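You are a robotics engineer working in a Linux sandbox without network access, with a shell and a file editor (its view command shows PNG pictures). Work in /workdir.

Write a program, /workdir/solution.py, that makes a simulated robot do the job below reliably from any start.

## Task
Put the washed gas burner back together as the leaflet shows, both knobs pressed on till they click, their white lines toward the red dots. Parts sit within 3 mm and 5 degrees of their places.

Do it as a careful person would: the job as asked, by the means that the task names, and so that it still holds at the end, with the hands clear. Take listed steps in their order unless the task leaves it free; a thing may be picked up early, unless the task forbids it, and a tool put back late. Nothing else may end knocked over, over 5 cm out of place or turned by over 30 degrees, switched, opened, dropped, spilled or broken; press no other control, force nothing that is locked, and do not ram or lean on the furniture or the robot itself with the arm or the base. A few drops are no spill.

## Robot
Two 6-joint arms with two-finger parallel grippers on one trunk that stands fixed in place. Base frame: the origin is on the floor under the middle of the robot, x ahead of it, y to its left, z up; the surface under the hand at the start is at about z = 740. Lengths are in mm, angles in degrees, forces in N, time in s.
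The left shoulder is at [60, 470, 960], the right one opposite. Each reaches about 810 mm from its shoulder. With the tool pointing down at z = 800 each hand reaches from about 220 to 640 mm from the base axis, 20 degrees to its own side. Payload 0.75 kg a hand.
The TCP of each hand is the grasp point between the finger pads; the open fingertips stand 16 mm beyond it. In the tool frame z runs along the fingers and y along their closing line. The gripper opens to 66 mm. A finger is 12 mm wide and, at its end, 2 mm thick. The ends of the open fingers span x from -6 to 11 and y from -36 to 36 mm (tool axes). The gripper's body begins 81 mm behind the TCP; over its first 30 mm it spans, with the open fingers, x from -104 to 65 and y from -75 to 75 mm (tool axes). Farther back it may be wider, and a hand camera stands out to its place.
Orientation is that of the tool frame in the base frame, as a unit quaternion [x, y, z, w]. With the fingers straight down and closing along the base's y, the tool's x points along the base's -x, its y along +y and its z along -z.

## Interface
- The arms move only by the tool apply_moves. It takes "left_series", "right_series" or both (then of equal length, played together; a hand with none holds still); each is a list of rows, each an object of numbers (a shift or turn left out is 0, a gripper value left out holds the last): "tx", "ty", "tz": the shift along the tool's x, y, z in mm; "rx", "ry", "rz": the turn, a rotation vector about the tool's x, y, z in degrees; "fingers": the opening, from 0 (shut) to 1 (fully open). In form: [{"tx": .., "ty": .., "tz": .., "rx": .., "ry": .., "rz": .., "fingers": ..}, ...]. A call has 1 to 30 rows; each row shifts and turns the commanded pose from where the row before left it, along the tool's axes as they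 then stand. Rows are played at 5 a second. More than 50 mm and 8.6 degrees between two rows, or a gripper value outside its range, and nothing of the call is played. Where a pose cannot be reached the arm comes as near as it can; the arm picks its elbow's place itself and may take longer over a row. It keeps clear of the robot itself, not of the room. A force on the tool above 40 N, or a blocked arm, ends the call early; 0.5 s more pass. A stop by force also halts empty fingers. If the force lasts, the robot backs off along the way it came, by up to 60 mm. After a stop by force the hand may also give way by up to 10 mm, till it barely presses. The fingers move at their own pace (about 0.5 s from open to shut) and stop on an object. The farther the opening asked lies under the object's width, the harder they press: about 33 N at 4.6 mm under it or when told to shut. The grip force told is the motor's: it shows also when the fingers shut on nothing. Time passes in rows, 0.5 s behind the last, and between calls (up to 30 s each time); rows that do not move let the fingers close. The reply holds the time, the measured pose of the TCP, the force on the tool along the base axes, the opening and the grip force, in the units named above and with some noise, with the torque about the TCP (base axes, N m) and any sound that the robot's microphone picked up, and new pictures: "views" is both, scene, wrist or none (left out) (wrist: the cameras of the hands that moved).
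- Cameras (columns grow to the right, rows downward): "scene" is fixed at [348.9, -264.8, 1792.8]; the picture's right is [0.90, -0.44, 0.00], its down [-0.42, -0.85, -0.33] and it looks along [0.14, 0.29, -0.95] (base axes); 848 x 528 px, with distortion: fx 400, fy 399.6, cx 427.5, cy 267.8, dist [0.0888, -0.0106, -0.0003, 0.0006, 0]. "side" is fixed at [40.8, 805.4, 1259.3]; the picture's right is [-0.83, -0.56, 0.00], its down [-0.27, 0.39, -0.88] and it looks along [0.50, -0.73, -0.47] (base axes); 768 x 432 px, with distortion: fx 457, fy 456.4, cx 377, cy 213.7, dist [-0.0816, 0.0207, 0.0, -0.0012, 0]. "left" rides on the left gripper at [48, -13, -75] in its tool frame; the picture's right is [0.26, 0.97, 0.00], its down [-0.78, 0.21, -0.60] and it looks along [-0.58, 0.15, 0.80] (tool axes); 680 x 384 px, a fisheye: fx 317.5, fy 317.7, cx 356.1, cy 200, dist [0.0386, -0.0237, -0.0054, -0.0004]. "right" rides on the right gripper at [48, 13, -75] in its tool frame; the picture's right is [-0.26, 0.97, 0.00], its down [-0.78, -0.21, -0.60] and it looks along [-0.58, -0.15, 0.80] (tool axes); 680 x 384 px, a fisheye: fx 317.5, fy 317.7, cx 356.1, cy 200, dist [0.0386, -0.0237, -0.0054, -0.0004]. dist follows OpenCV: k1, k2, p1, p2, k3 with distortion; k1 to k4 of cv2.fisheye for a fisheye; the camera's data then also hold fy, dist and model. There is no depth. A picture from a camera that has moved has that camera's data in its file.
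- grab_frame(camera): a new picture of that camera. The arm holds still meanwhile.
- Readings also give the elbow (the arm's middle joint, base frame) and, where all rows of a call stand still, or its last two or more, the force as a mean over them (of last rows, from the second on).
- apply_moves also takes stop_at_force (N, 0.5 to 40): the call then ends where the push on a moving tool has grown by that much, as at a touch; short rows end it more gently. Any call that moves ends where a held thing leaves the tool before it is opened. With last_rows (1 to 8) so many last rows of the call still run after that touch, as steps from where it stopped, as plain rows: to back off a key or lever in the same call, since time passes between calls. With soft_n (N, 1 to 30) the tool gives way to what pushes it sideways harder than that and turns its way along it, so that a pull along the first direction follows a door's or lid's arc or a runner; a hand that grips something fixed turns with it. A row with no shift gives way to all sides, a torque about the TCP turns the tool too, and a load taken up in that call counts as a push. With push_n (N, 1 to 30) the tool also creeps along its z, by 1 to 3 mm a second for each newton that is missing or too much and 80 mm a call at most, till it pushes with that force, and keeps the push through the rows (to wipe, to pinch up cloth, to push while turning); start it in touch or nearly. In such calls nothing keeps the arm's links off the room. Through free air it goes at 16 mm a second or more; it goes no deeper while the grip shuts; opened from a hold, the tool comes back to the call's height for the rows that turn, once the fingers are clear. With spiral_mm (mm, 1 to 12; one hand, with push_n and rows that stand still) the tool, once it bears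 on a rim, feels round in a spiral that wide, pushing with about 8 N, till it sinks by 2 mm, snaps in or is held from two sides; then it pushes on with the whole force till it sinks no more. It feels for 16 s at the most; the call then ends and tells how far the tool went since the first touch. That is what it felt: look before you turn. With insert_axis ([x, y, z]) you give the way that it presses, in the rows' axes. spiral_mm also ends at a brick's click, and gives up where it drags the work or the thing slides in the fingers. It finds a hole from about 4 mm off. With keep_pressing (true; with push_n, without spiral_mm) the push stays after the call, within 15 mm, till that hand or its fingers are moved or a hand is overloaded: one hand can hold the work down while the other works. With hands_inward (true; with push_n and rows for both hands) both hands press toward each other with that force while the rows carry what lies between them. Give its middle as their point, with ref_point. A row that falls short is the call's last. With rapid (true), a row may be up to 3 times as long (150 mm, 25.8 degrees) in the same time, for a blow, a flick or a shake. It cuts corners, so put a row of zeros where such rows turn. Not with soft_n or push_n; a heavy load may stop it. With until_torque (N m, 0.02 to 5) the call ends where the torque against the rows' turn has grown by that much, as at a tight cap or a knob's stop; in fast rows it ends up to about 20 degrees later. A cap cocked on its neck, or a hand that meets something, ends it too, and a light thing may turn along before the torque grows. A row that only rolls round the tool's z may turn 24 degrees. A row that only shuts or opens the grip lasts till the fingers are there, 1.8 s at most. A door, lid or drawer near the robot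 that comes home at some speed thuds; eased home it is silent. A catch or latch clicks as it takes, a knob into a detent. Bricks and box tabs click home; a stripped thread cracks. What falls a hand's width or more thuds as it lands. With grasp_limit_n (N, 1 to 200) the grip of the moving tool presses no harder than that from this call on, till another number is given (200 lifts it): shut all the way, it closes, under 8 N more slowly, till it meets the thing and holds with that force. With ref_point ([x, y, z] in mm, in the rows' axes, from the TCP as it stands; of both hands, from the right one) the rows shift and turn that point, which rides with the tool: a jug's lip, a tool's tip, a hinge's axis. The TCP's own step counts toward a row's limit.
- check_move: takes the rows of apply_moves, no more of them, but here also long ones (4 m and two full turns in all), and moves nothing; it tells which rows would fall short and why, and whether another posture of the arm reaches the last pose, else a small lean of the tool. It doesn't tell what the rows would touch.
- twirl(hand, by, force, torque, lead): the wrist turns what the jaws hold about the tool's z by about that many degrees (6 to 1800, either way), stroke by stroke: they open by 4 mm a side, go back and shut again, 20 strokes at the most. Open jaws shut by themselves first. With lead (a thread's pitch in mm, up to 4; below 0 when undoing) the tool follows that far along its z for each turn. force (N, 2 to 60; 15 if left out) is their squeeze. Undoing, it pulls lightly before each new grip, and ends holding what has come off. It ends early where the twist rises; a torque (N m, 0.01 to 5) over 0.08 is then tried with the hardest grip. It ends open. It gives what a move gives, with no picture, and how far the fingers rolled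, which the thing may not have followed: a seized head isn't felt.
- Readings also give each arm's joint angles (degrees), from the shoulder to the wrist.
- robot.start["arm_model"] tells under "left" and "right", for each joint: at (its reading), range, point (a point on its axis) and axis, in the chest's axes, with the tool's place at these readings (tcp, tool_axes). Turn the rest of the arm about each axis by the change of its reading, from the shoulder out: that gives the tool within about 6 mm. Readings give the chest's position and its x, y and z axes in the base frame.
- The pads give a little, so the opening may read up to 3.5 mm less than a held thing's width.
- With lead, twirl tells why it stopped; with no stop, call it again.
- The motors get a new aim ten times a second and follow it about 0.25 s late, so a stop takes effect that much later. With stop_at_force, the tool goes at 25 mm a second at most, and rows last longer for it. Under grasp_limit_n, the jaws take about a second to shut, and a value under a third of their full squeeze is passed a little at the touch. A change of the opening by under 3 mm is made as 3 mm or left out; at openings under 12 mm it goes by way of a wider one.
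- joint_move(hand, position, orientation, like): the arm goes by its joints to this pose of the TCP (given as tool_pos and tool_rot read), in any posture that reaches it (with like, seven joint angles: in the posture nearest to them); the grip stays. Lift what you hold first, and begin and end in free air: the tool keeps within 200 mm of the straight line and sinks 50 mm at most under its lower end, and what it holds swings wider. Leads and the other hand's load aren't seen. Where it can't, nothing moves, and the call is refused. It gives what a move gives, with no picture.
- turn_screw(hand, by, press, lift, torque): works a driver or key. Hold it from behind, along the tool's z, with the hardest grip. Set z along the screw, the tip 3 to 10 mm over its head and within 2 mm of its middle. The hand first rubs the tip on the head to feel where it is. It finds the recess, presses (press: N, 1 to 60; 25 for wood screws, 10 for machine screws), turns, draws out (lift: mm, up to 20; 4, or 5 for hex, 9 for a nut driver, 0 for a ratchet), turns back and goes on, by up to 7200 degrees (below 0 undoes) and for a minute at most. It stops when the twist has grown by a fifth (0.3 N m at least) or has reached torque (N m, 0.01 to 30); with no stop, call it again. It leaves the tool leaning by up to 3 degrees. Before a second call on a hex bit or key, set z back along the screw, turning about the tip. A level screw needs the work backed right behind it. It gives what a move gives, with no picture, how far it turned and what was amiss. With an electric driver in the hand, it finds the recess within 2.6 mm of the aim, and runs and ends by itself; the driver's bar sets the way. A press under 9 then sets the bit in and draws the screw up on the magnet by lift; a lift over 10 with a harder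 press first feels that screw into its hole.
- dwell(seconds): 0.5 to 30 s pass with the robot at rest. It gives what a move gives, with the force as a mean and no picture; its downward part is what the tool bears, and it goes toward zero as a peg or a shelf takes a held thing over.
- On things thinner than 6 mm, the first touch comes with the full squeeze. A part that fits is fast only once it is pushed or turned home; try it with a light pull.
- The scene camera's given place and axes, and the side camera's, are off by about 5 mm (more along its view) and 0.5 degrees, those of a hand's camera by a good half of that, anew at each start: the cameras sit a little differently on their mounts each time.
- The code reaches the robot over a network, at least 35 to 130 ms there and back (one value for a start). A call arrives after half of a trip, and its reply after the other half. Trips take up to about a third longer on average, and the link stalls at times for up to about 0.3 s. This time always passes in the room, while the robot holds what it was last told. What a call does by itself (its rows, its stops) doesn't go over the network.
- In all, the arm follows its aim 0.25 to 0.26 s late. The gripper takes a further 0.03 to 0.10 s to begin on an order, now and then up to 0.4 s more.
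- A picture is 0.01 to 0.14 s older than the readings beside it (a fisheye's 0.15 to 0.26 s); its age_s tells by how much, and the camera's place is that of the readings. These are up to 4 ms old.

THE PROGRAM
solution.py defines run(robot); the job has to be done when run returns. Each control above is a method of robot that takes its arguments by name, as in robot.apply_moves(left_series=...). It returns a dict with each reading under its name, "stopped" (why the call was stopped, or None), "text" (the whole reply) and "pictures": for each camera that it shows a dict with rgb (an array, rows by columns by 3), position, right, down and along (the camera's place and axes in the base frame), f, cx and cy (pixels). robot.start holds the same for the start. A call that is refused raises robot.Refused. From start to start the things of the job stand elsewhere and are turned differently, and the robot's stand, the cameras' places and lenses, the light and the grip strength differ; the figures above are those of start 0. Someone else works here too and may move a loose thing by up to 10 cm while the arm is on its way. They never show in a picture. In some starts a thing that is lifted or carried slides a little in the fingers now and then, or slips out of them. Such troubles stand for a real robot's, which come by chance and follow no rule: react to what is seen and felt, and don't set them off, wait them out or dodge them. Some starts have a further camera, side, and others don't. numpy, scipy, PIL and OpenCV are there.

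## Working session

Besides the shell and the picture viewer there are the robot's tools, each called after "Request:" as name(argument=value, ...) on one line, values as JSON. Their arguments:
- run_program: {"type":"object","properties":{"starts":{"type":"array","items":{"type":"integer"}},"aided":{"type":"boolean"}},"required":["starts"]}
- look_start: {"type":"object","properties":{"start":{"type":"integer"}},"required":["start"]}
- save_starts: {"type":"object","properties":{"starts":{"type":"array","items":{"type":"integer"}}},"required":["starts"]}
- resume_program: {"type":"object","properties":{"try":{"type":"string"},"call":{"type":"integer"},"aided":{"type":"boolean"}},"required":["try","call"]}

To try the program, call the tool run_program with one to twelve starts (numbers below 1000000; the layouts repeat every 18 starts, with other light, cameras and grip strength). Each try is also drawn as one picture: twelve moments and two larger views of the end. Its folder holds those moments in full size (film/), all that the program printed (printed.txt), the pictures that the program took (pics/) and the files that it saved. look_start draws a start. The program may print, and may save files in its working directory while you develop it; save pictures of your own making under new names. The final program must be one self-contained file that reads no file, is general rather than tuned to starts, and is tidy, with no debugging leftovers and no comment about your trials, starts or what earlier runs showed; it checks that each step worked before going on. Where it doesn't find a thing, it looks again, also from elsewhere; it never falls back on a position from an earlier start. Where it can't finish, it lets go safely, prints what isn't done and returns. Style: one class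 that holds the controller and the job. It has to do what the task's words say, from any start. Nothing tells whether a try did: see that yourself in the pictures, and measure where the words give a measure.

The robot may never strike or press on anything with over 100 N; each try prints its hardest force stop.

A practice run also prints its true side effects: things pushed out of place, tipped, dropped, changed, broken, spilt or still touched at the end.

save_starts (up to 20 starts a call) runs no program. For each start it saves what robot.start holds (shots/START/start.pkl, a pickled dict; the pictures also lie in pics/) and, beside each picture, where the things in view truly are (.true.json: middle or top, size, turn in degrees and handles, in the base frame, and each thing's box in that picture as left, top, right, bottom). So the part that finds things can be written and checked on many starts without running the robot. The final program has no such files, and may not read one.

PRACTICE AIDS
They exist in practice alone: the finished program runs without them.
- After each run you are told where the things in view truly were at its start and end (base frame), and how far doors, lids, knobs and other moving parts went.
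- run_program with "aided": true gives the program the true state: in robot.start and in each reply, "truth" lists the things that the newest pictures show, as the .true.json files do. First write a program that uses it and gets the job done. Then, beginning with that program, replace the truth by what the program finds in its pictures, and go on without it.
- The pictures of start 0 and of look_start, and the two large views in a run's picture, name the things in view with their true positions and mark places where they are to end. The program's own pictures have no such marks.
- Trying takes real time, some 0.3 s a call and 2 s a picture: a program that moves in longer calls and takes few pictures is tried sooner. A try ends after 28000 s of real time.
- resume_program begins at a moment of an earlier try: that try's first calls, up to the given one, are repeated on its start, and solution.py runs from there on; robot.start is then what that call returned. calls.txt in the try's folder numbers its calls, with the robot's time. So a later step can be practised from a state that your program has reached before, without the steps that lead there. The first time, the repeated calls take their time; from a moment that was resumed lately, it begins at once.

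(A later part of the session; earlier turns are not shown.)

```bash
cd /workdir; cat src/d_job*
```

```text
# -------------------------------------------------------------------------------------------- job

ROW = ('tx', 'ty', 'tz', 'rx', 'ry', 'rz')
FULL_OPENING = 66.0
DOWN = np.array([0, 0, -1.0])
STRIDE = 3.0           # one step of a slow approach
HOVER = 16             # the gap under a part at the last look before it goes in
REGRASP = 4.0          # what one more grasp costs in a plan
SLANTS = [(0.45, 0.55, 0.7), (0.1, 0.75, 0.65), (0.7, 0.3, 0.65)]   # ways to look at a part
MEETING = shift(380, 0, 1070)   # where a part goes from hand to hand
WORK_AREA = (530, 150), (330, 690)   # its middle and half its size; beyond lie another job's things
STANDOFF = 80          # how far from their grasps the hands start and end that
SLIDES = np.array([*product((-7.5, -5, -2.5, 0), (-3.5, 0, 3.5)),   # down and aside in the pads
                   *product(np.arange(2.5, 21, 2.5), [0])])
SIDES = {'left': 1, 'right': -1}
PARKED = np.array([33, -15, 115.5, 0, 79.5, 0])   # the left arm's joints, out to its side
TUCKED = np.array([-85, -15, 115.5, 0, 79.5, 0])  # and swung in, out of the scene camera's view

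# What is calibrated: for each arm six joint offsets and the twist of its camera, then the base.
ARM_SIGMAS = [1, 1, 1, 3, 3, 3, 2.5, 2.5, 4, 0.35, 0.35, 0.35]
BASE_SIGMAS = [25, 25, 0.7, 5]
VIEW_SIGMAS = [0.3, 0.3, 0.3, 0.08, 0.08, 0.08]   # what is left unexplained in each picture

BODY_POINTS = cloud(BASE_BODY + GAS_INLET, 10)
BASE_POINTS = np.vstack([cloud(BASE, 5), BODY_POINTS[BODY_POINTS[:, 2] > -45]])
RIM_POINTS, HOLDER_POINTS = cloud(TRAY_RIM, 4), cloud(HOLDER)
LEAFLET_POINTS, STAND_POINTS = cloud(LEAFLET, 20), cloud(ROBOT_STAND, 20)

# The leaflet's order: each kind of part with its seat in the base's axes.
STEPS = [(BOWL, np.eye(4)), *((TUBE, at) for at in NOZZLES), (HEAD, shift(0, 0, 12)),
         (RING, shift(0, 0, 47.3)), (CROWN, shift(0, 0, 47.3)), (CAP, shift(0, 0, 66)),
         *((PRONG, at) for at in SOCKETS), *((KNOB, at) for at in SPINDLES)]

# Each kind, how many there are, and the tray (left or right) about which they are sought first.
STOCK = [(BOWL, 1, 0), (HEAD, 1, 0), (TUBE, 2, 0), (KNOB, 2, 0),
         (PRONG, 4, 1), (RING, 1, 1), (CROWN, 1, 1), (CAP, 1, 1)]


class Setback(Exception):
    """A step did not work out."""
    weight = 1


class Halt(Setback):
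    """An arm was stopped on its way."""


class DeadEnd(Setback):
    """Trying once more is not likely to help."""
    weight = 4


class BurnerJob:
    """Calibrates both arms on the burner's base, then fits the parts one by one."""

    def __init__(self, robot):
        self.robot = robot
        self.arms = [self._new_arm(index, name) for index, name in enumerate(SIDES)]
        self.pass_tables, self.flaws = {}, []
        self._forget()

    def _new_arm(self, index, name):
        start, first = self.robot.start, 12 * index
        arm = Record(index=index, name=name, joint_slots=np.s_[first:first + 6],
                     camera_slots=np.s_[first + 6:first + 12], bias=np.zeros(6), held=None,
                     adrift=False)
        self._read(arm, start)
        arm.command = arm.joints
        arm.mount = between(forward(name, arm.joints), camera_pose(start['pictures'][name]))
        return arm

    def _forget(self):
        """Starts over with no calibration and nothing found."""
        self.state = np.r_[np.zeros(24), 500, 0, PLATE, 0]
        self.cov = np.diag(np.array(2 * ARM_SIGMAS + BASE_SIGMAS, float) ** 2)
        self.prior, self.views, self.scene_fix = None, [], np.eye(4)
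        self.trays, self.leaflet, self.parts = [], None, []

    # ---------------------------------------------------------------------------------- the robot

    @staticmethod
    def _read(arm, reply):
        """Takes over the readings; the joint angles are sharpened by the tool's finer one."""
        arm.angles = list(reply[arm.name + '_joint angles'])
        joints = np.delete(arm.angles, 2) * JOINT_SIGNS[arm.name]
        rates = jacobian(arm.name, joints)
        miss = reply[arm.name + '_tool_pos'] - forward(arm.name, joints)[:3, 3]
        arm.joints = joints + rates.T @ np.linalg.solve(rates @ rates.T + 6 * np.eye(3), miss)
        arm.opening = reply[arm.name + '_opening']
        arm.push = reply[arm.name + '_contact_force'][2]

    def _tool(self, arm, joints=None):
        joints = arm.joints if joints is None else joints
        return forward(arm.name, joints + self.state[arm.joint_slots])

    def _joints(self, arm, tool):
        return backward(arm.name, tool) - self.state[arm.joint_slots]

    def _mount(self, arm):
        return arm.mount @ twist(self.state[arm.camera_slots])

    def _miss(self, arm, goal, point):
        """How far a point that rides with the tool is from where the tool's goal puts it."""
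        return (goal - self._tool(arm))[:3] @ np.r_[point, 1]

    def _play(self, arm, commands, opening=None, rest=1, **options):
        """Sends the arm through these joint commands and minds what it holds."""
        path = [arm.command]
        for command in commands:
            step = untwist(between(*forward(arm.name, np.array([path[-1], command]))))
            pieces = int(max(np.linalg.norm(step[:3]) / 46, np.linalg.norm(step[3:]) / 8)) + 1
            path += list(np.linspace(path[-1], command, pieces + 1)[1:])
        poses = forward(arm.name, np.array(path + [path[-1]] * rest))
        rows = [dict(zip(ROW, step)) for step in untwist(between(poses[:-1], poses[1:])).tolist()]
        if opening is not None:
            rows[len(commands) // 3]['fingers'] = float(np.clip(opening / FULL_OPENING, 0, 1))
        for first in range(0, len(rows), 30):
            try:
                options[arm.name + '_series'] = rows[first:first + 30]
                reply = self.robot.apply_moves(**options)
            except self.robot.Refused as refusal:
                arm.command, arm.adrift = arm.joints, True
                raise Setback(f'a move of the {arm.name} arm was refused ({refusal})') from None
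            self._read(arm, reply)
            halted = reply['stopped'] or 'out of reach' in reply['text']
            arm.command, arm.adrift = arm.joints if halted else path[-1], arm.adrift or halted
            self._mind_load(arm, reply)
            if halted:
                short = untwist(between(forward(arm.name, arm.joints), poses[-1]))
                if reply['stopped'] or (np.abs(short) > (25, 25, 25, 6, 6, 6)).any():
                    raise Halt(f'the {arm.name} arm was halted ({reply["stopped"] or "reach"})')
                break

    def _mind_load(self, arm, reply):
        part = arm.held
        if part:
            part.pose = self._tool(arm) @ part.grip
            part.clicked |= part.kind is KNOB and 'snap' in reply['text']
            if arm.opening < 0.4 * part.hold.width or 'left the tool' in (reply['stopped'] or ''):
                arm.held, part.dropped, part.known = None, True, False
                part.pose = self._grounded(part.kind, part.pose)
                raise Setback(f'the {part.kind.name} slipped out of the hand')

    def _follow(self, arm, path, opening=None):
        """Moves along a path of joint angles, each command led ahead by the joint's lag.

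        What is left of the lag at the end goes into the arm's bias for the next moves.
        """
        path = np.vstack([arm.joints, path])
        steps = untwist(between(*(forward(arm.name, ends) for ends in (path[:-1], path[1:]))))
        length = np.r_[0, np.cumsum(np.maximum(np.linalg.norm(steps[:, :3], axis=1) / 36,
                                               np.linalg.norm(steps[:, 3:], axis=1) / 7) + 1e-9)]
        eased = 1 - np.cos(np.linspace(0, np.pi, int(1.57 * length[-1] + 0.8) + 2))
        path = np.array([np.interp(eased / 2 * length[-1], length, q) for q in path.T]).T
        sags, plays = lags(arm.name, path)
        lead, way, turned_at, commands = arm.command - path[0] - sags[0], np.zeros(6), path[0], []
        for k in range(1, len(path)):
            ahead = path[min(k + 2, len(path) - 1)] - path[k - 1]
            turning = (np.abs(ahead) > 0.025) & (np.sign(ahead) != way)
            turned_at = np.where(turning, path[k - 1], turned_at)
            way = np.where(turning, np.sign(ahead), way)
            lead = np.where(way, arm.bias + way * plays[k], lead)
            commands += [path[n] + sags[n] + lead for n in range(k - (k == 1), k + 1)]
        self._play(arm, commands, opening)
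        say('   move', arm.name, len(commands), 'miss', (self._tool(arm) - self._tool(arm, path[-1]))[:3, 3], 'dq', arm.joints - path[-1], 'mid', arm.bias)  #D
        if arm.adrift:
            self._command(arm, commands[-1])
        else:
            slid = (arm.joints - turned_at) * way > 0.3
            arm.bias = arm.bias + 0.4 * slid * np.clip(path[-1] - arm.joints, -0.6, 0.6)

    def _command(self, arm, joints):
        """Sets the command outright, which makes it known exactly again."""
        goal = forward(arm.name, joints)
        spin = Rotation.from_matrix(goal[:3, :3]).as_quat()
        try:
            reply = self.robot.joint_move(hand=arm.name, position=goal[:3, 3].tolist(),
                                          orientation=spin.tolist(), like=arm.angles)
        except self.robot.Refused:
            return
        self._read(arm, reply)
        arm.command, arm.adrift = arm.joints if reply['stopped'] else joints, False
        self._mind_load(arm, reply)

    def _straight(self, arm, joints, goal):
        """Joint angles along the straight way from a posture to a tool pose, within their range."""
        start = self._tool(arm, joints)
        tools = start @ twist(np.linspace(0, 1, 9)[1:, None] * untwist(between(start, goal)))
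        path = np.unwrap(np.vstack([joints, self._joints(arm, tools)]), period=360, axis=0)
        return np.clip(path, LOWEST_JOINTS - 4, HIGHEST_JOINTS + 2)

    def _move(self, arm, goal):
        self._follow(arm, self._straight(arm, arm.joints, goal)[1:])

    def _creep(self, arm, goal, point, way, force=lambda ahead: 7, aside=lambda ahead: 0):
        """Moves a point that rides with the tool along a line to its goal, in corrected steps.

        It ends at a click, or where something holds it back with the force that is allowed at
        that distance from the goal; likewise it may keep aside. Returns the way that it took.
        """
        tool, misses, stalled = self._tool(arm), [self._miss(arm, goal, point)], 0.0
        sag, play = lags(arm.name, arm.joints)
        pace = self._joints(arm, shift(STRIDE * way) @ tool) - arm.joints
        sense = np.sign(pace) * (np.abs(pace) > 0.04) * (0, 1, 1, 0, 0, 0)
        loose = sense * (arm.joints + sag + arm.bias - arm.command) + 0.75 * play
        command = arm.command + sense * np.maximum(loose, 0)
        for _ in range(50):
            ahead = misses[-1] @ way
            if ahead < 0.9 or arm.held and arm.held.clicked:
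                break
            stride = np.clip(ahead, 1.5, STRIDE)
            step = stride * way + 0.45 * (misses[-1] - ahead * way + aside(ahead)) * (stalled < 6)
            command = backward(arm.name, shift(step) @ forward(arm.name, command))
            try:
                self._play(arm, [command], rest=0)
            except Halt:
                stalled = np.inf
            misses.append(self._miss(arm, goal, point))
            stalled = max(stalled + stride - 1.5 * (ahead - misses[-1] @ way), 0)
            say('   creep', -misses[-1], 'stalled', float(stalled), 'push', arm.push)  #D
            limit = force(misses[-1] @ way)
            if stalled > 6 + 1.5 * limit or stalled > 2 and arm.push > limit:
                break
        return -np.array(misses)

    def _raised(self, arm, tool, height):
        """The tool pose lifted to a height, and drawn in as far as its reach then asks."""
        lifted = shift(0, 0, max(height - tool[2, 3], 0)) @ tool
        wrist = lifted[:3, 3] - HAND_LENGTH * lifted[:3, 2] - SHOULDERS[arm.name]
        excess = np.hypot(*wrist[:2]) - np.sqrt(max(597 ** 2 - wrist[2] ** 2, 0))
        return shift(*-unit(wrist[:2]) * max(excess, 0), 0) @ lifted

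    def _travel(self, arm, goal, opening=None):
        """Goes up, across and down to a tool pose, high enough to clear everything."""
        start, points = self._tool(arm), self._obstacles(arm.held)
        load = arm.held and (arm.held.grip, arm.held.kind.low, arm.held.kind.high)
        wide = max(arm.opening, opening or 0)
        best = None
        for lift in (0, 25, 50, 80, 120, 170):
            height = max(start[2, 3], goal[2, 3]) + lift
            up = self._straight(arm, arm.joints, self._raised(arm, start, height))
            down = self._straight(arm, self._joints(arm, goal), self._raised(arm, goal, height))
            across = np.linspace(up[-1], down[-1], 24)
            tools = self._tool(arm, across)
            gap = np.minimum(clearance(tools, points, 0, wide, load), self._headroom(tools, wide))
            if best is None or gap.min() > best + 3:
                best, path = gap.min(), np.vstack([up[1:], across, down[-2::-1]])
            if best > 25:
                break
        self._follow(arm, path, opening)

    def _park(self, arm, posture=PARKED):
        """Takes an arm out of the way."""
        goal = self._tool(arm, posture * (SIDES[arm.name], 1, 1, 1, 1, 1))
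        if np.linalg.norm((self._tool(arm) - goal)[:3, 3]) > 40:
            arm.adrift = arm.adrift or not arm.held
            self._travel(arm, goal, None if arm.held else FULL_OPENING)

    def _other(self, arm):
        return self.arms[1 - arm.index]

    def _holder(self, part):
        return next((arm for arm in self.arms if arm.held is part), None)

    # ----------------------------------------------------------------------------------- the room

    @property
    def base(self):
        return shift(self.state[24:27]) @ turn('z', self.state[27])

    @property
    def holders(self):
        return [part.home for part in self.parts if part.kind is PRONG]

    def _floor(self, points):
        """The height of what lies under each point: the plate, a tray or the table."""
        heights = np.full(points.shape[:-1], TABLE)
        for pose, mesh, top in [*((tray, TRAY[0], TRAY_FLOOR) for tray in self.trays),
                                (self.base, BASE_BODY[0], PLATE)]:
            own = apply(np.linalg.inv(pose), points)[..., :2]
            inside = (own > mesh.points.min(0)[:2]) & (own < mesh.points.max(0)[:2])
            heights[inside.all(-1)] = top
        return heights + self.state[26] - PLATE

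    def _grounded(self, kind, pose):
        """The pose moved up or down till the part rests on what lies under it."""
        points = apply(pose, kind.skin.data)
        return shift(0, 0, self._floor(points.mean(0)[None])[0] - points[:, 2].min()) @ pose

    def _headroom(self, tools, opening):
        """How far the hand stays above the floor; the fingertips may come 8 mm closer."""
< truncated lines 292-832 >
...taking + taking).min() + REGRASP for rest in rests)))
                onward = options.min(0)
            if arm:
                choices = options[:, arm.index, part.grasp]
                choices[0] = np.inf if self._blind(part) else choices[0]
            cost = (choices if arm else picking + onward).min()
            if cost < bearable:
                break
        else:
            raise DeadEnd(f'no grasp takes the {kind.name} to its place')
        if not arm:
            end, hand, grasp = np.unravel_index((picking + onward).argmin(), np.shape(picking))
            return Record(act=self._pick, arm=self.arms[hand], grasp=grasp, pose=poses[end],
                          cost=cost)
        choice = choices.argmin()
        if choice == 1:
            grasp, table = passes[arm.index, part.grasp].argmin(), self._pass_table(kind)
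            pose = table.poses[table.best[(part.grasp, grasp)[::SIDES[arm.name]]]]
            return Record(act=self._pass, arm=self._other(arm), grasp=grasp, pose=pose, cost=cost)
        act, station = (self._set_down, rests[choice - 2]) if choice else (self._put, goal)
        return Record(act=act, arm=arm, grasp=part.grasp, pose=station.pose, cost=cost)

    def _spurn(self, part, move):
        """Makes the grasp of a move that went wrong, and those like it, dearer in later plans."""
        grasps = part.kind.grasps.reshape(-1, 4, 4)
        apart = untwist(between(grasps[move.grasp], grasps)) / (15, 15, 15, 25, 25, 25)
        part.spurned[move.arm.index] += 4 * np.exp(-np.sum(apart ** 2, 1))

    def _choose(self, kind, seat):
        """The loose part of a kind that is left on the plate, or else the easiest to fit."""
        def cost(part):
            try:
                return self._plan(part, seat).cost
            except Setback:
                return np.inf

        loose = [part for part in self.parts if part.kind is kind and part.seat is None]
        for part in loose:
            if part.dropped:
                self._locate(part)
        loose = [part for part in loose if middle(kind, part.pose)[2] > PLATE] or loose
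        return min(loose, key=cost) if len(loose) > 1 else loose[0]

    # ----------------------------------------------------------------------------------- handling

    def _close_on(self, arm, part, grasp):
        """Brings the open fingers from before a part to one of its grasps and shuts them."""
        kind = part.kind
        hold = kind.holds[grasp // len(kind.spins)]
        goal = part.pose @ kind.grasps.reshape(-1, 4, 4)[grasp]
        self._move(arm, shift(0, 0, 2) @ goal @ shift(0, 0, 10 - hold.approach))
        miss = self._creep(arm, goal, PAD[:3, 3], goal[:3, 2])[-1] @ goal[:3, :3]
        closed = np.hypot(*miss[:2]) < 4.5 and -4.5 < miss[2] < 7
        if closed:
            self._play(arm, [], 0, rest=3)
            closed = max(hold.width - 4.5, 0.4 * hold.width) < arm.opening < hold.width + 2.5
            say('closed', arm.opening, hold.width)  #D
        if not closed:
            self._withdraw(arm, hold, hold.approach)
            raise Setback(f'the fingers did not close on the {kind.name}')
        part.grip = squared(between(self._tool(arm), part.pose), between(part.pose, goal))
        part.grasp, part.hold, part.touched, arm.held = grasp, hold, True, part

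    def _withdraw(self, arm, hold, distance):
        """Eases off, opens the fingers and draws them straight back."""
        arm.held = None
        with suppress(Halt):
            self._play(arm, [arm.joints + lags(arm.name, arm.joints)[0] + arm.bias])
        self._play(arm, [], hold.opening, rest=2)
        self._move(arm, self._tool(arm) @ shift(0, 0, -distance))

    def _pick(self, part, move):
        arm, kind = move.arm, part.kind
        row, column = divmod(move.grasp, len(kind.spins))
        hold, part.pose = kind.holds[row], move.pose
        self._park(self._other(arm))
        goal = part.pose @ kind.grasps[row, column] @ shift(0, 0, -hold.approach)
        self._travel(arm, goal, hold.opening)
        if not self._measure(part, self._look(arm)):
            raise Setback(f'the {kind.name} is no longer where it was')
        if (np.linalg.norm(untwist(between(move.pose, part.pose)).reshape(2, 3), axis=1) > 7).any():
            return
        self._close_on(arm, part, move.grasp)
        start = self._tool(arm)
        if tilt(part.pose) < 20 and (kind is PRONG or part.pose[2, 3] > PLATE - 10):
            self._creep(arm, shift(0, 0, 18) @ start, part.grip[:3, 3], -DOWN)
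        self._move(arm, shift(0, 0, 35) @ start)
        self._measure_held(arm, self._look(arm))

    def _pass(self, part, move):
        taker, giver, kind = move.arm, self._other(move.arm), part.kind
        self._travel(giver, move.pose @ np.linalg.inv(part.grip))
        self._measure_held(giver, self._look(giver))
        row, column = divmod(move.grasp, len(kind.spins))
        goal, hold = part.pose @ kind.grasps[row, column], part.hold
        self._travel(taker, self._standoff(taker, goal), kind.holds[row].opening)
        leaver = taker
        try:
            self._move(taker, goal @ shift(0, 0, -max(kind.holds[row].approach, 45)))
            picture = self._look(taker)
            mask_fingers(picture, between(self._tool(giver), picture.pose), giver.opening)
            part.pose = self._tool(giver) @ part.grip
            part.cov = spread([3, 3, 3, 2, 2, 2], shift(kind.middle))
            self._measure(part, picture)
            self._close_on(taker, part, move.grasp)
            giver.held, leaver = None, giver
            self._withdraw(giver, hold, STANDOFF)
        finally:
            self._move(leaver, self._standoff(leaver, self._tool(leaver), 10))
            self._park(leaver)
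        self._measure_held(taker, self._look(taker))

    def _set_down(self, part, move):
        arm = move.arm
        self._travel(arm, shift(0, 0, HOVER) @ move.pose @ np.linalg.inv(part.grip))
        self._measure_held(arm, self._look(arm))
        goal = shift(DOWN) @ move.pose @ np.linalg.inv(part.grip)
        self._creep(arm, goal, part.grip[:3, 3], DOWN, lambda ahead: 5)
        self._withdraw(arm, part.hold, part.hold.approach)
        self._suppose(part, move.pose)
        self._locate(part)

    def _put(self, part, move):
        """Lowers the part into its seat; where it bears on a rim, lifts it and tries close by."""
        arm, kind, planned = move.arm, part.kind, part.grip
        seat, hover, misses = between(self.base, move.pose), kind.entry + HOVER, []

        def force(ahead):
            guided = 4 < ahead < kind.guided - kind.release
            return 5.5 if not guided else 30 if kind is KNOB else 10

        def aside(ahead):
            return -kind.hug * move.pose[:3, 0] * (ahead < kind.guided)

        self._travel(arm, shift(0, 0, hover) @ move.pose @ np.linalg.inv(part.grip))
        while not part.clicked:
            if len(misses) == 10:
                raise Setback(f'the {kind.name} does not go in')
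            place = self._sight(arm) @ seat
            if np.linalg.norm(untwist(between(planned, part.grip))[3:]) > 7 or self._blind(part):
                return
            doubt = 2 * place[:2, :3] @ part.cov[:3, :3] @ place[:2, :3].T + np.eye(2)
            aim = likeliest(doubt * (1 + 0.3 * len(misses)), misses)
            goal = shift(*aim, 0) @ place @ np.linalg.inv(part.grip)
            self._move(arm, shift(0, 0, hover) @ goal)
            track = self._creep(arm, shift(0, 0, kind.release) @ goal, part.grip[:3, 3], DOWN,
                                force, aside)
            say('inserted', len(misses), aim, untwist(between(place, part.pose)), part.clicked)  #D
            if part.clicked:
                break
            if kind is not KNOB and len(misses) > 1 and (part.pose - place)[2, 3] > kind.guided:
                self._feel_for_hole(arm)
                say('felt', untwist(between(place, part.pose)))  #D
            height = (part.pose - place)[2, 3]
            if kind is not KNOB and height < kind.guided:
                self._sight(arm)
                if self._sits(part, seat, kind.guided):
                    break
            misses.append(aim + track[np.argmax(track[:, 2] < track[-1, 2] + 2), :2])
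            with suppress(Halt):
                self._move(arm, shift(0, 0, hover - height) @ self._tool(arm))
            if (part.pose - place)[2, 3] < kind.entry:
                break
        self._withdraw(arm, part.hold, part.hold.approach)
        if not self._confirm(part, seat, self._look(arm)):
            raise Setback(f'the {kind.name} is not seen on its seat')

    def _feel_for_hole(self, arm):
        """Lets a part that bears on a rim feel about in a spiral till it sinks."""
        with suppress(Halt):
            self._play(arm, [], rest=3, push_n=10, spiral_mm=4,
                       insert_axis=(DOWN @ self._tool(arm)[:3, :3]).tolist())
        arm.command, arm.adrift = arm.joints, True

    @staticmethod
    def _blind(part):
        """Whether the part is a knob whose white line did not show at the last look."""
        return part.kind is KNOB and not part.line_seen

    def _sight(self, arm):
        """Measures the base and the held part in one picture. Returns the base's pose in it."""
        picture = self._look(arm)
        base = self._measure_base(picture)
        self._measure_held(arm, picture)
        return self.base if base is None else base

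    # ------------------------------------------------------------------------------ the whole job

    def _orient(self, scout):
        """Finds everything from afar and calibrates both arms. A hand may scout for the base."""
        self._forget()
        picture = self._overview()
        self._find_base(self._scout(scout) if scout else picture)
        self._find_fixtures(picture)
        self._survey(picture)
        seen = self.base
        for arm in self.arms[::-1]:
            self._calibrate(arm)
        say('state', self.state)  #D
        fix = self.scene_fix = np.eye(4) if scout else self.base @ np.linalg.inv(seen)
        self.trays, self.leaflet = [fix @ pose for pose in self.trays], fix @ self.leaflet
        for part in self.parts:
            part.pose, part.home = fix @ part.pose, fix @ part.home

    def _prepare(self):
        """Gets the lie of the table, in another way if need be, and inspects all from close by."""
        for scout in (None, *self.arms):
            with suppress(Setback):
                self._orient(scout)
                break
        else:
            raise Setback("the burner's base is not found")
        for part in self.parts:
            with suppress(Setback):
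                if not part.inspected:
                    self._locate(part)
        checkpoint(self, 'prepared')  #D

    def _fit_part(self, kind, seat):
        """Brings a part of a kind to a seat, and starts afresh after each setback."""
        patience = 12
        while True:
            part, move = next((arm.held for arm in self.arms if arm.held), None), None
            try:
                if part is None:
                    part = self._choose(kind, seat)
                    self._locate(part)
                    if part.touched and self._sits(part, seat, kind.guided):
                        self._confirm(part, seat)
                for moves_left in range(12, -1, -1):
                    if part.clicked and part.seat is None:
                        self._give_up_on(part, seat)
                    if part.seat is not None:
                        return
                    if not moves_left:
                        raise Setback(f'the {kind.name} keeps shifting in the hand')
                    last, move = move, self._plan(part, seat)
                    if last and move.cost > last.cost + 1:
                        self._spurn(part, last)
                    say('MOVE', kind.name, move.act.__name__, move.arm.name, move.cost, move.grasp, tilt(kind.grasps.reshape(-1, 4, 4)[move.grasp] @ turn('x', 180)), 'q', move.arm.joints)  #D
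                    move.act(part, move)
            except Setback as setback:
                say('SETBACK', setback)  #D
                if isinstance(setback, Halt):
                    self._release_if_caught(seat)
                patience -= setback.weight
                if patience <= 0:
                    raise
                if move is not None:
                    self._spurn(part, move)

    def _release_if_caught(self, seat):
        """Lets go of a part that has not come clear of its seat or of where it stood."""
        for arm in self.arms:
            part = arm.held
            if part:
                height = (part.pose - self._grounded(part.kind, part.pose))[2, 3]
                off = between(self.base @ seat, part.pose)[:3, 3]
                if height < 18 or np.hypot(*off[:2]) < 15 and off[2] < part.kind.entry:
                    with suppress(Setback):
                        self._withdraw(arm, part.hold, part.hold.approach)

    def _give_up_on(self, part, seat):
        """Leaves a knob as it is: once it has clicked, it can't be pulled off to try again."""
        arm = self._holder(part)
        if arm:
            self._withdraw(arm, part.hold, part.hold.approach)
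        part.seat = seat
        self.flaws.append('a knob has clicked on, but it is not seen to point at its red dot')

    def _assemble(self):
        """Fits the parts in their order, then makes sure that the loose ones on top still sit."""
        skip, self.done = getattr(self, 'done', 0), 0  #D
        for kind, seat in STEPS:
            self.done += 1  #D
            if self.done <= skip: continue  #D
            self._fit_part(kind, seat)
            checkpoint(self, self.done - 1)  #D
        for part in self.parts:
            if part.kind in (CAP, PRONG):
                seat, part.seat = part.seat, None
                if not self._confirm(part, seat):
                    self._fit_part(part.kind, seat)

    def _clear_away(self):
        """Sets down whatever is still held, and takes the hands away."""
        for arm in 2 * self.arms:
            part = arm.held
            with suppress(Setback):
                if part:
                    rests = [*self._rests(part), self._station(part, part.home)]
                    rest = min(rests, key=lambda at: at.putting[arm.index, part.grasp])
                    self._set_down(part, Record(arm=arm, pose=rest.pose))
        for arm in 2 * self.arms:
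            with suppress(Setback):
                self._park(arm)

    def run(self):
        try:
            self._prepare()
            self._assemble()
        except Setback as setback:
            left = [part.kind.name for part in self.parts if part.seat is None]
            self.flaws.append(f'{setback}; not fitted: {", ".join(left) or "any part"}')
        self._clear_away()
        print(f'Not done: {"; ".join(self.flaws)}.' if self.flaws else 'The burner is assembled.')
```

```bash
cd /workdir; sed -n 288,570p src/d_job.py
```

```text
        return shift(0, 0, self._floor(points.mean(0)[None])[0] - points[:, 2].min()) @ pose

    def _headroom(self, tools, opening):
        """How far the hand stays above the floor; the fingertips may come 8 mm closer."""
        corners = apply(tools, hand_corners(opening))
        heights = corners[..., 2] - self._floor(corners)
        heights[:, -4:] += 8 * (heights[:, -4:] > 0.8)
        return heights.min(1)

    def _obstacles(self, part=None, pose=None):
        """Points on all that is in the way but the part and, at a pose, what seats it there."""
        others = [other for other in self.parts if other is not part]
        seats = np.vstack([apply(self.base, BASE_POINTS),
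                           *(apply(holder, HOLDER_POINTS) for holder in self.holders),
                           *(apply(other.pose, other.kind.points) for other in others
                             if other.seat is not None)])
        if pose is not None:
            own = apply(np.linalg.inv(pose), seats)
            seats = seats[part.kind.skin.query(own, distance_upper_bound=6)[0] > 5]
        clouds = [STAND_POINTS, seats, *(apply(tray, RIM_POINTS) for tray in self.trays),
                  *(apply(other.pose, other.kind.points) for other in others if other.seat is None)]
        if self.leaflet is not None:
            clouds.append(apply(self.leaflet, LEAFLET_POINTS))
        return np.vstack(clouds)

    def _screens(self, thing=None):
        """The shapes that may hide a thing, or the base if no thing is named."""
        screens = [(part.kind.shape[:1], part.pose) for part in self.parts
                   if part is not thing and part.known]
        if thing is not None:
            screens += [(BASE_BODY + BASE[:5], self.base), (LEAFLET, self.leaflet),
                        *((HOLDER, at) for at in self.holders)]
        return screens

    # ------------------------------------------------------------------------------------ looking

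    def _look(self, arm):
        shot = self.robot.grab_frame(camera=arm.name)['pictures'][arm.name]
        picture = develop(shot, self._tool(arm) @ self._mount(arm))
        mask_fingers(picture, self._mount(arm), arm.opening)
        picture.arm, picture.joints = arm, arm.joints
        return picture

    def _overview(self):
        for arm in sorted(self.arms, key=lambda arm: SIDES[arm.name] * self._tool(arm)[1, 3]):
            self._park(arm, TUCKED)
        shot = self.robot.grab_frame(camera='scene')['pictures']['scene']
        return develop(shot, self.scene_fix @ camera_pose(shot))

    def _scout(self, arm):
        """A picture of the table's middle from high above, by a hand's camera."""
        tools, costs = self._viewpoints(arm, np.array([450, 30, PLATE]), 400, 150, 12)
        self._park(self._other(arm))
        self._travel(arm, tools[np.argmin(costs + tilt(tools @ self._mount(arm) @ OVER) / 20)])
        return self._look(arm)

    def _viewpoints(self, arm, target, distance, margin=22, aim=0):
        """Tool poses from which the hand's camera faces a point, and how awkward each is."""
        turns = np.array([pointing(yaw, lean) for yaw in range(0, 360, 20)
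                          for lean in (-35, -20, -5, 10, 25, 40)])
        sights = (turns @ self._mount(arm) @ turn('x', aim))[:, :3]
        tools = shift(target - distance * sights[..., 2] - sights[..., 3]) @ turns
        costs = strain(self._joints(arm, tools))
        gaps = np.minimum(clearance(tools, self._obstacles(), 0, FULL_OPENING),
                          self._headroom(tools, FULL_OPENING))
        return tools, np.where(gaps > margin, costs, np.inf)

    def _look_at(self, part, pose, sight, wide=False):
        """A picture of a part at a pose, by the hand that best looks along a way in its axes."""
        pose, aim = pose @ shift(part.kind.middle), 12 if wide else 18
        distance = 290 if wide else 160 + 0.6 * (part.kind.high - part.kind.low).max()
        choices = []
        for arm in self.arms:
            tools, costs = self._viewpoints(arm, pose[:3, 3], distance, aim=aim)
            cameras = tools @ self._mount(arm) @ turn('x', aim)
            costs += 4 * np.linalg.norm(np.abs(between(pose, cameras)[:, :3, 2]) - sight, axis=1)
            hidden = [hides(mesh, between(at, pose)[:3, 3], between(at, cameras)[:, :3, 3])
                      for shape, at in self._screens(part) for mesh in shape]
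            costs += 6 * np.any(hidden, 0)
            costs += np.abs(self._joints(arm, tools) - arm.joints)[:, 5] / 150
            costs += np.linalg.norm(pose[:3, 3] - SHOULDERS[arm.name]) / 50
            choices.append((np.inf if arm.held else costs.min(), arm, tools[costs.argmin()]))
        cost, arm, tool = min(choices, key=lambda choice: choice[0])
        if cost == np.inf:
            return None
        self._park(self._other(arm))
        self._travel(arm, tool, FULL_OPENING)
        return self._look(arm)

    def _base_views(self, arm, joints):
        """The base's pose in a camera's axes, and how it changes with the calibrated values."""
        states = self.state + 1e-3 * np.vstack([np.zeros(28), np.eye(28)])
        cameras = (forward(arm.name, joints + states[:, arm.joint_slots]) @ arm.mount
                   @ twist(states[:, arm.camera_slots]))
        views = between(cameras, shift(states[:, 24:27]) @ turn('z', states[:, 27]))
        return views[0], untwist(between(views[0], views[1:])).T / 1e-3

    def _measure_base(self, picture, search=0):
        """Measures the base in a hand's picture and refines the calibration with it.

        Returns the base's pose as this picture shows it, or None where it does not show it.
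        """
        view, rates = self._base_views(picture.arm, picture.joints)
        noise = spread(VIEW_SIGMAS, np.linalg.inv(view))
        cov, start, screens = rates @ self.cov @ rates.T + noise, None, self._screens()
        if search:
            stances = shift(0, 0, self.state[26]) @ turn('z', self.state[27] + np.arange(-9, 10, 3))
            places = scan(picture, BASE, stances, self.state[24:26], (search, search), 4, 1)
            if not places:
                return None
            start = match_marks(picture, BASE, self.base, cov, places[0][1], screens)
        result = fit(picture, BASE, self.base, cov, start, screens, (3, 2, 1.5))
        say('base', picture.arm.name, result.quality, result.count, untwist(between(self.base, result.pose)))  #D
        if result.quality < 0.5 or result.count < (120 if search else 25):
            return None
        soften = np.linalg.inv(np.eye(6) + result.info @ noise)
        seen = between(picture.pose, result.pose)
        self.views.append(Record(arm=picture.arm, joints=picture.joints, seen=seen,
                                 info=soften @ result.info, pull=soften @ result.pull))
        self._adjust()
        picture.pose = self._tool(picture.arm, picture.joints) @ self._mount(picture.arm)
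        return picture.pose @ seen

    def _adjust(self):
        """Solves for the calibration that best explains all views of the base."""
        first, weight = self.prior
        for _ in range(3):
            info, pull = weight.copy(), weight @ (first - self.state)
            for view in self.views:
                expected, rates = self._base_views(view.arm, view.joints)
                info += rates.T @ view.info @ rates
                pull += rates.T @ (view.info @ untwist(between(expected, view.seen)) + view.pull)
            step = np.linalg.solve(info, pull)
            self.state = self.state + step
            if np.abs(step).max() < 0.3:
                break
        self.cov = np.linalg.inv(info)

    def _calibrate(self, arm):
        """Looks at the base from well-spread orientations of the hand."""
        self._park(self._other(arm))
        used, good = [], 0
        for attempt in range(14):
            target = apply(self.base, np.array([(-55., 0, 0)]))[0]
            distance = (200, 250)[attempt % 2] if good else 270
            tools, costs = self._viewpoints(arm, target, distance, 25 if good > 1 else 45)
            if used:
                turns = [untwist(between(tool, tools))[:, 3:] for tool in used]
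                costs -= np.minimum(np.linalg.norm(turns, axis=2).min(0), 90) / 15
            if costs.min() < np.inf:
                used.append(tools[costs.argmin()])
                with suppress(Setback):
                    self._travel(arm, used[-1], FULL_OPENING)
                    good += self._measure_base(self._look(arm), 70 if good < 4 else 0) is not None
            if good == 7:
                return
        raise Setback(f'the {arm.name} camera does not find the base')

    def _adopt(self, part, result, picture):
        """Takes over a fit. A round part keeps its spin, unless it is a knob and shows its line."""
        spin = 0 if part.kind is PRONG else -heading(between(part.pose, result.pose))
        part.pose, part.cov = result.pose @ turn('z', spin), result.cov
        if part.kind is KNOB:
            spin = read_line(picture, part.pose, self._screens(part))
            part.pose, part.line_seen = part.pose @ turn('z', spin or 0), spin is not None

    def _measure(self, part, picture):
        """Refines a resting part's pose with a picture. Returns how well it shows there, or 0."""
        cov = part.cov + spread([1.5, 1.5, 0.5, 0.2, 0.2, 1], level_axes(part.kind, part.pose))
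        result = hunt(picture, part.kind.shape, part.pose, cov, self._screens(part))
        say('measure', part.kind.name, result.quality, result.count, result.pose[:3, 3], heading(result.pose), float(tilt(result.pose)), (result.pose - part.pose)[:3, 3])  #D
        if result.quality < 0.5 or result.count < 20:
            return 0
        self._adopt(part, result, picture)
        if self._blind(part) and tilt(part.pose) < 30:
            return 0
        share = result.count / len(outline(picture, part.kind.shape, part.pose).points)
        return result.quality * min(0.4 + 0.7 * share, 1)

    def _measure_held(self, arm, picture):
        """Measures how the part sits in the hand; it is taken to have slid only where it shows.

        It may have sunk by its weight, been pushed up by its seat, or swung between the pads.
        """
        part, tool = arm.held, self._tool(arm)
        kind, screens = part.kind, self._screens(part)
        row, column = divmod(part.grasp, len(kind.spins))
        expected = tool @ squared(part.grip, kind.grasps[row, column])
        pad = between(expected, tool @ PAD)
        sway = 3 if kind in (BOWL, RING) or part.hold.risk > 5 else 0.5
        aside = unit(np.cross(DOWN, tool[:3, 1]))
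        ways = np.c_[[np.cross(tool[:3, 1], aside), aside] @ expected[:3, :3], np.zeros((2, 3))]
        steady = spread([1, 0.4, 1, sway, 1.5, sway], pad)
        slid = spread([1.5, 0.4, 1.5, sway, 3, sway], pad) + 16 * np.outer(ways[0], ways[0])
        swung = spread([5, 0.5, 5, 2 * sway, 15, 2 * sway], pad) + 3 * slid

        def attempt(cov, start=None, reaches=(5, 3, 2, 1.5)):
            return fit(picture, kind.shape, expected, cov, start, screens, reaches, folds=True)

        def merit(result):
            away = untwist(between(expected, result.pose))
            surprise = np.sqrt(away @ np.linalg.solve(slid, away) / max(result.count, 1))
            shown = min(result.count / max(results[0].count, 1), 1)
            return result.support * np.sqrt(shown) - 0.4 * surprise

        results = [attempt(steady, None, (2, 1.5)), attempt(steady)]
        if max(result.support for result in results) < 0.92:
            results += [attempt(slid, start) for start in expected @ twist(SLIDES @ ways)]
            results += [attempt(swung, start)
                        for start in guesses(picture, kind.shape, expected, swung, screens)]
        best = max(results, key=merit)
        say('held', results[0].support, best.support, best.count, untwist(between(tool @ PAD, best.pose @ pad)), 'opening', arm.opening)  #D
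        part.pose, part.cov = tool @ part.grip, steady
        if best.support > 0.45 and best.count > 20:
            self._adopt(part, best, picture)
            part.grip = between(tool, part.pose)
            likeness = (part.grip @ kind.grasps[row])[:, :3, :3].trace(0, 1, 2)
            part.grasp = row * len(kind.spins) + likeness.argmax()

    def _measure_placed(self, part, seat, picture):
        """Measures a part that was let go on its seat. Returns whether the picture shows it."""
        kind = part.kind
        self._measure_base(picture)
        place, screens = self.base @ seat, self._screens(part)
        if kind is not PRONG:
            place = place @ turn('z', heading(between(place, part.pose)))
        play = spread([0.8, 0.8, 0.6, 1.5, 2.5, 1] if kind is PRONG else [1, 1, 0.7, 1, 1, 1])
        part.pose, part.cov = place @ shift(0, 0, 1.5), spread([4, 4, 5, 5, 5, 5])
        best = hunt(picture, kind.shape, place, play, screens)
        steady = best  #D
        astray = hunt(picture, kind.shape, part.pose, part.cov, screens)
        if astray.quality > best.quality + 0.15 and astray.count > 0.6 * best.count:
            best = astray
        say('placed', kind.name, steady.quality, best.quality, best.count, untwist(between(place, best.pose)))  #D
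        shown = best.quality > 0.55 and best.count > 20
        if shown:
            self._adopt(part, best, picture)
        return shown

    def _sits(self, part, seat, slack=3.5):
        """Whether the part, as last measured, is on its seat; one that is cocked stands proud."""
        off, points = between(self.base @ seat, part.pose), part.kind.points
        rise = (apply(off, points) - points)[:, 2].max()
        say('sits', float(rise), off[:3, 3], float(tilt(off)), heading(off))  #D
        return (rise < slack and np.hypot(*off[:2, 3]) < 6 and tilt(off) < 2.5 + slack
                and (part.kind not in KEYED or abs(heading(off)) < 1 + slack)
                and (part.kind is not KNOB or part.line_seen and part.clicked))

    def _confirm(self, part, seat, picture=None):
        """Whether a part that was let go sits; where a picture leaves doubt, it looks again."""
        views = (self._look_at(part, self.base @ seat, sight) for sight in SLANTS)
        for picture in filter(None, chain([picture], views)):
            if self._measure_placed(part, seat, picture) and self._sits(part, seat):
                part.seat = seat
                return True
        return False

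    # ------------------------------------------------------------------------------------ finding

    def _find_base(self, picture):
        stances = shift(0, 0, PLATE) @ turn('z', np.arange(-20, 21, 5))
        merit, pose = best_place(picture, BASE, stances, (500, 0), (220, 280), 4)
        say('found base', float(merit), pose[:3, 3], heading(pose))  #D
        if merit < 0.36:
            raise Setback('the base is not in sight')
        cov = spread([5, 5, 0.01, 0.01, 0.01, 4])
        pose = fit(picture, BASE, pose, cov, reaches=(3, 2, 1.5)).pose
        self.state[24:] = *pose[:3, 3], heading(pose)
        self.prior = self.state.copy(), np.linalg.inv(self.cov)

    def _find_fixtures(self, picture):
        """Finds the trays and the leaflet. If that does not show, the hands keep near the base."""
        x, y = self.state[24:26]
        stances = shift(0, 0, TABLE) @ turn('z', np.arange(-15, 16, 3))
        self.trays = []
        for side in (1, -1):
            _, pose = best_place(picture, TRAY, stances, (x - 20, y + side * 310), (130, 120), 5)
            self.trays.append(fit(picture, TRAY, pose, spread([8, 8, 0.1, 0.1, 0.1, 2]),
                                  others=[(BASE_BODY, self.base)]).pose)
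        stances = shift(0, 0, TABLE + 2) @ turn('z', np.arange(-24, 25, 3))
        merit, pose = best_place(picture, LEAFLET, stances, (x + 230, y), (80, 200), 8)
        self.leaflet = pose if merit > 0.4 else shift(x + 190, y, TABLE)
```

```bash
cd /workdir; sed -n 570,836p src/d_job.py
```

```text
    def _sightings(self, part, picture, centre, extent, count):
        """Likely poses of a part within a rectangle, best first; known things are passed over."""
        kind, places = part.kind, []
        for other in self.parts:
            if other.known and other is not part:
                picture = without(picture, apply(other.pose, other.kind.points))
        for level in (TRAY_FLOOR, PLATE)[:1 + part.dropped]:
            for stances in [kind.upright, *kind.fallen * part.dropped]:
                shape = kind.marks if stances is kind.upright else kind.shape
                found = scan(picture, shape, shift(0, 0, level) @ stances, centre, extent, 3, 9)
                places += [(merit, level, pose) for merit, pose in found]
        poses = [self._grounded(kind, pose)
                 for _, level, pose in sorted(places, key=lambda place: -place[0])
                 if abs(self._floor(middle(kind, pose)[None])[0] - level) < 10
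                 and self._vacant(part, pose)]
        return poses[:count]

    def _vacant(self, part, pose):
        """Whether a part could be at a pose, as nothing else is known to be there."""
        taken = [(apply(self.base, GAS_INLET[0].points).mean(0), 45),
                 *((middle(other.kind, other.pose), 15)
                   for other in self.parts if other is not part and other.known)]
        spot = middle(part.kind, pose)
        return (spot[1] > min(self.state[25], 0) - 545
                and all(np.linalg.norm((spot - at)[:2]) > room for at, room in taken))

    def _survey(self, picture):
        """Takes a first guess at each part's place from the scene camera."""
        for kind, count, tray in STOCK:
            centre = self.trays[tray][:2, 3] + (50, 0)
            for _ in range(count):
                part = Record(kind=kind, tray=tray, seat=None, known=True, dropped=False,
                              touched=False, inspected=False, clicked=False, line_seen=False,
                              spurned=np.zeros((2, kind.grasps.size // 16)))
                poses = self._sightings(part, picture, centre, (230, 200), 1)
                self._suppose(part, poses[0] if poses else self.trays[tray])
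                part.home = part.pose
                self.parts.append(part)

    @staticmethod
    def _suppose(part, pose, propped=False):
        """Gives a part a rough pose. A prong in its holder hangs a little to its arm's side."""
        sigmas = [5, 5, 0.7, 0.3, 0.3, 8]
        if propped:
            pose, sigmas = shift(0, 0, 5) @ pose, [5, 5, 6, 10, 10, 10]
        elif part.kind is PRONG and tilt(pose) < 1:
            pose, sigmas = pose @ shift(0, 0, 0.4) @ turn('y', -2.3), [5, 5, 0.7, 1, 1, 8]
        elif part.kind is CAP or tilt(pose) > 1:
            sigmas = [5, 5, 0.7, 2, 2, 8]
        part.pose, part.cov = pose, spread(sigmas, level_axes(part.kind, pose))

    def _seek(self, part, pictures, centre, extent):
        """Gives a part the pose about a place that the pictures bear out best, if there is one."""
        best, part.known = (0.68, part.pose, part.cov), False
        poses = [pose for picture in pictures
                 for pose in self._sightings(part, picture, centre, (extent, extent), 5)]
        for pose, propped in product(poses + [part.pose] * part.dropped, range(1 + part.dropped)):
            self._suppose(part, pose, propped)
            scores, spots = zip(*((self._measure(part, picture), middle(part.kind, part.pose))
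                                  for picture in pictures))
            discord = max(np.linalg.norm(spots[-1] - spots[0]) - 2.5, 0)
            score = np.mean(scores) - 0.015 * discord - 0.08 * propped - 0.03 * (tilt(pose) > 1)
            if score > best[0] and self._vacant(part, part.pose):
                best, part.known = (score, part.pose, part.cov), True
        _, part.pose, part.cov = best
        say('sought', part.kind.name, part.known, best[0], middle(part.kind, part.pose), part.pose[:3, 2])  #D

    def _take_stock(self, picture, centre, wanted):
        """Measures the tray and the loose parts about a place, and seeks those that have gone."""
        nearest = int(np.argmin([np.linalg.norm(tray[:2, 3] - centre) for tray in self.trays]))
        for sigma in (10, 45):
            cov = spread([sigma, sigma, 0.3, 0.1, 0.1, 1.5])
            result = hunt(picture, TRAY, self.trays[nearest], cov, self._screens(TRAY))
            say('tray', result.quality, result.count, (result.pose - self.trays[nearest])[:2, 3])  #D
            if result.quality > 0.6 + sigma / 200 and result.count > 70:
                self.trays[nearest] = result.pose
                break
        near = [part for part in self.parts if part.seat is None and part is not wanted
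                and np.linalg.norm(part.pose[:2, 3] - centre) < 110]
        near = [wanted, *(part for part in near if self._in_view(part, picture))]
        for part in near:
            part.known = (part.known or not part.dropped) and self._measure(part, picture) > 0
        for part in near:
            if not part.known:
                part.dropped |= wanted.dropped
                self._seek(part, [picture], centre, 130)
            part.inspected |= part.known
            if part.known and not part.touched and tilt(part.pose) < 8:
                standing = shift(part.pose[:3, 3]) @ turn('z', heading(part.pose))
                part.home = self._grounded(part.kind, standing)

    def _in_view(self, part, picture):
        """Whether the picture would show enough of a part at its pose to measure it."""
        points = outline(picture, part.kind.shape, part.pose, 3, self._screens(part)).points
        uv = project(picture, apply(between(picture.pose, part.pose), points))
        return pixel(picture.free, uv).sum() > 28

    def _places(self, part):
        """Where to look for a part.

        First where it was, then about its tray, where the scene camera hints, and last all over.
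        """
        kind, tray = part.kind, self.trays[part.tray]
        last = (part.pose if part.inspected else tray)[:3, 3]
        yield part.pose
        if not part.touched:
            for x, y in product((-90, 90), (70, -70)):
                yield self._grounded(kind, tray @ shift(x, y, 0) @ kind.upright[0])
        for _ in range(1 if part.dropped else 2):
            poses = self._sightings(part, self._overview(), *WORK_AREA, 20)
            for _ in range(4):
                if poses:
                    yield poses[0]
                    poses = [pose for pose in poses if np.hypot(*(pose - poses[0])[:2, 3]) > 60]
            part.dropped = True
        spots = product((340, 500, 660), self.state[25] + range(-450, 751, 150), [0])
        for spot in sorted(spots, key=lambda spot: np.linalg.norm(spot - last)):
            yield self._grounded(kind, shift(spot))

    def _locate(self, part):
        """Finds a part with a hand's camera, and measures it and what stands around it.

        How a dropped part lies is settled by two close looks, from above and from aslant.
        """
        kind = part.kind
        for pose in self._places(part):
            for attempt in range(3):
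                wide, centre = part.dropped and not attempt, middle(kind, pose)[:2]
                standing = kind is PRONG and tilt(pose) < 20 and not part.dropped
                picture = self._look_at(part, pose, SLANTS[0] if standing else np.abs(pose[2, :3]),
                                        wide)
                if picture is None:
                    break
                self._take_stock(picture, centre, part)
                if not part.known:
                    break
                pose, found = part.pose, middle(kind, part.pose)[:2]
                if np.linalg.norm(found - centre) < 45 and not wide:
                    if part.dropped:
                        pictures = filter(None, [picture, self._look_at(part, pose, SLANTS[0])])
                        self._seek(part, list(pictures), found, 24)
                    if part.known:
                        part.dropped = False
                        return
        raise DeadEnd(f'the {kind.name} is nowhere to be seen')

    # ----------------------------------------------------------------------------------- planning

    def _handling(self, part, grasps, pose, lift, graze=0):
        """For each arm, the cost of each grasp of a part at a pose from which it is lifted.

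        At a high cost the hand may graze its surroundings so deeply.
        """
        kind, points = part.kind, self._obstacles(part, pose)
        points = points[np.linalg.norm(points - pose[:3, 3], axis=1) < 280]
        tools = pose @ grasps
        backs = shift([[(0, 0, -hold.approach)] for hold in kind.holds])
        stages = np.array([tools, tools @ backs, shift(0, 0, lift) @ tools])
        costs = np.array([strain(self._joints(arm, stages)).max(0) for arm in self.arms])
        costs += (tilt(tools @ OVER) / 50) ** 2
        for row, hold in enumerate(kind.holds):
            headroom = self._headroom(tools[row], hold.opening) + 3
            costs[:, row, headroom < 0.5] = np.inf
            which = costs[:, row].min(0) < np.inf
            if which.any():
                gaps = np.min([clearance(stage[row, which], points, hold.width, hold.opening)
                               for stage in stages] + [headroom[which]], 0)
                crowding = 4 * ramp(gaps, 16, 2.5) ** 2 + 10 * np.maximum(2.5 - gaps, 0)
                costs[:, row, which] += np.where(gaps > 0.5 - graze, crowding, np.inf)
        return costs

    def _station(self, part, pose, lift=HOVER):
        """What it costs each arm with each grasp to bring a part to a pose, and to take it again.

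        A round part may arrive at any spin, so a held one gets the spin that suits its hand.
        """
        kind, grasps, arm = part.kind, part.kind.grasps.copy(), self._holder(part)
        if arm:
            row, column = divmod(part.grasp, len(kind.spins))
            grasps[row] = kind.spins @ np.linalg.inv(part.grip @ kind.spins[column])
        taking = putting = self._handling(part, grasps, pose, lift)
        if kind not in KEYED:
            putting = np.broadcast_to(taking.min(2, keepdims=True), taking.shape)
            if arm:
                pose = pose @ kind.spins[taking[arm.index, row].argmin()] @ kind.spins[column].T
        return Record(pose=pose, taking=taking.reshape(2, -1), putting=putting.reshape(2, -1))

    def _rests(self, part):
        """The stations at which a part can be set down, on the emptiest spot of each tray."""
        kind, around = part.kind, cKDTree(self._obstacles(part)[:, :2])
        grid = np.array(list(product(range(-120, 121, 15), range(-90, 91, 15), [0])))
        stances = [] if kind is PRONG else list(turn('z', range(0, 360 if kind is KNOB else 1, 45)))
        if kind in (TUBE, PRONG):
            stances += [stance for fallen in kind.fallen[:2] for stance in fallen[::2]]
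        poses = [part.home] if kind is PRONG else []
        for tray in self.trays:
            gaps = around.query(apply(tray, grid)[:, :2])[0] - (kind.high - kind.low).max() / 2
            best = np.argmax(np.minimum(gaps, 55) - np.linalg.norm(grid, axis=1) / 8)
            if gaps[best] > 5:
                spot = tray @ shift(grid[best])
                poses += [self._grounded(kind, spot @ stance) for stance in stances]
        return [self._station(part, pose) for pose in poses]

    @staticmethod
    def _standoff(arm, tools, back=STANDOFF):
        return shift(0, SIDES[arm.name] * 60, 0) @ tools @ shift(0, 0, -back)

    def _pass_table(self, kind):
        """For each left and right grasp, the cost of holding a part with both, and its pose."""
        if kind.name not in self.pass_tables:
            grasps = kind.grasps.reshape(-1, 4, 4)
            poses = np.tile(MEETING, (1500, 1, 1))
            poses[:, :3, :3] = Rotation.random(len(poses), random_state=0).as_matrix()
            poses = poses @ shift(-kind.middle)
            left, right = (np.array([self._meeting_strain(arm, poses @ grasp) for grasp in grasps])
                           for arm in self.arms)
            best = np.array([(row + right).argmin(1) for row in left])
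            costs = np.take_along_axis(left, best, 1) + np.take_along_axis(right, best.T, 1).T
            gaps = np.zeros(costs.shape)
            for k, grasp in enumerate(grasps):
                gaps[k] = hand_gaps(kind, grasp, kind.holds[k // len(kind.spins)].width,
                                    np.minimum(costs[k], costs[:, k]) < np.inf)
            gaps = np.minimum(gaps, gaps.T)
            costs += np.where(gaps > 6, 4 * ramp(gaps, 25, 6) ** 2, np.inf)
            self.pass_tables[kind.name] = Record(costs=costs, poses=poses, best=best)
        return self.pass_tables[kind.name]

    def _meeting_strain(self, arm, tools):
        """How awkward it is to hold a part for the other hand; each has to keep to its side."""
        costs = np.full(len(tools), np.inf, np.float32)
        fair = (tools[:, 1, 2] * SIDES[arm.name] < -0.35) & (tools[:, 2, 2] < 0.2)
        stages = np.array([tools[fair], self._standoff(arm, tools[fair])])
        costs[fair] = strain(self._joints(arm, stages)).max(0) / 2
        return costs

    def _plan(self, part, seat):
        """The next move on the cheapest way to a seat: to pick, put, pass or set down the part."""
        kind, arm = part.kind, self._holder(part)
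        tolls, risks = (np.repeat(column, len(kind.spins)) + part.spurned
                        for column in zip(*((hold.toll, hold.risk) for hold in kind.holds)))
        if not arm:
            poses = [part.pose, part.pose @ OTHER_END][:1 + (kind is TUBE and tilt(part.pose) > 45)]
            picking = [self._handling(part, kind.grasps, pose, 35, 3).reshape(2, -1) + risks
                       for pose in poses]
        goal = self._station(part, self.base @ seat, kind.entry + HOVER)
        rests, passing = [], np.full((1, 1), np.inf)
        for effort, bearable in enumerate((9, 9 if kind is PRONG else 35, np.inf)):
            if effort == 1 and kind is not PRONG:
                rests = self._rests(part)
            if effort == 2:
                passing = self._pass_table(kind).costs.copy()
                if arm:
                    own = (passing, passing.T)[arm.index][part.grasp]
                    gaps = hand_gaps(kind, np.linalg.inv(part.grip), part.hold.width, own < np.inf)
                    own[gaps < 4] = np.inf
            onward = goal.putting + tolls
            for _ in range(4 if rests else 3):
                taking = onward + risks
                passes = np.array([passing + taking[1], passing.T + taking[0]])
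                options = np.array(np.broadcast_arrays(
                    goal.putting + tolls, passes.min(2) + REGRASP,
                    *(rest.putting + (rest.taking + taking).min() + REGRASP for rest in rests)))
                onward = options.min(0)
            if arm:
                choices = options[:, arm.index, part.grasp]
                choices[0] = np.inf if self._blind(part) else choices[0]
```

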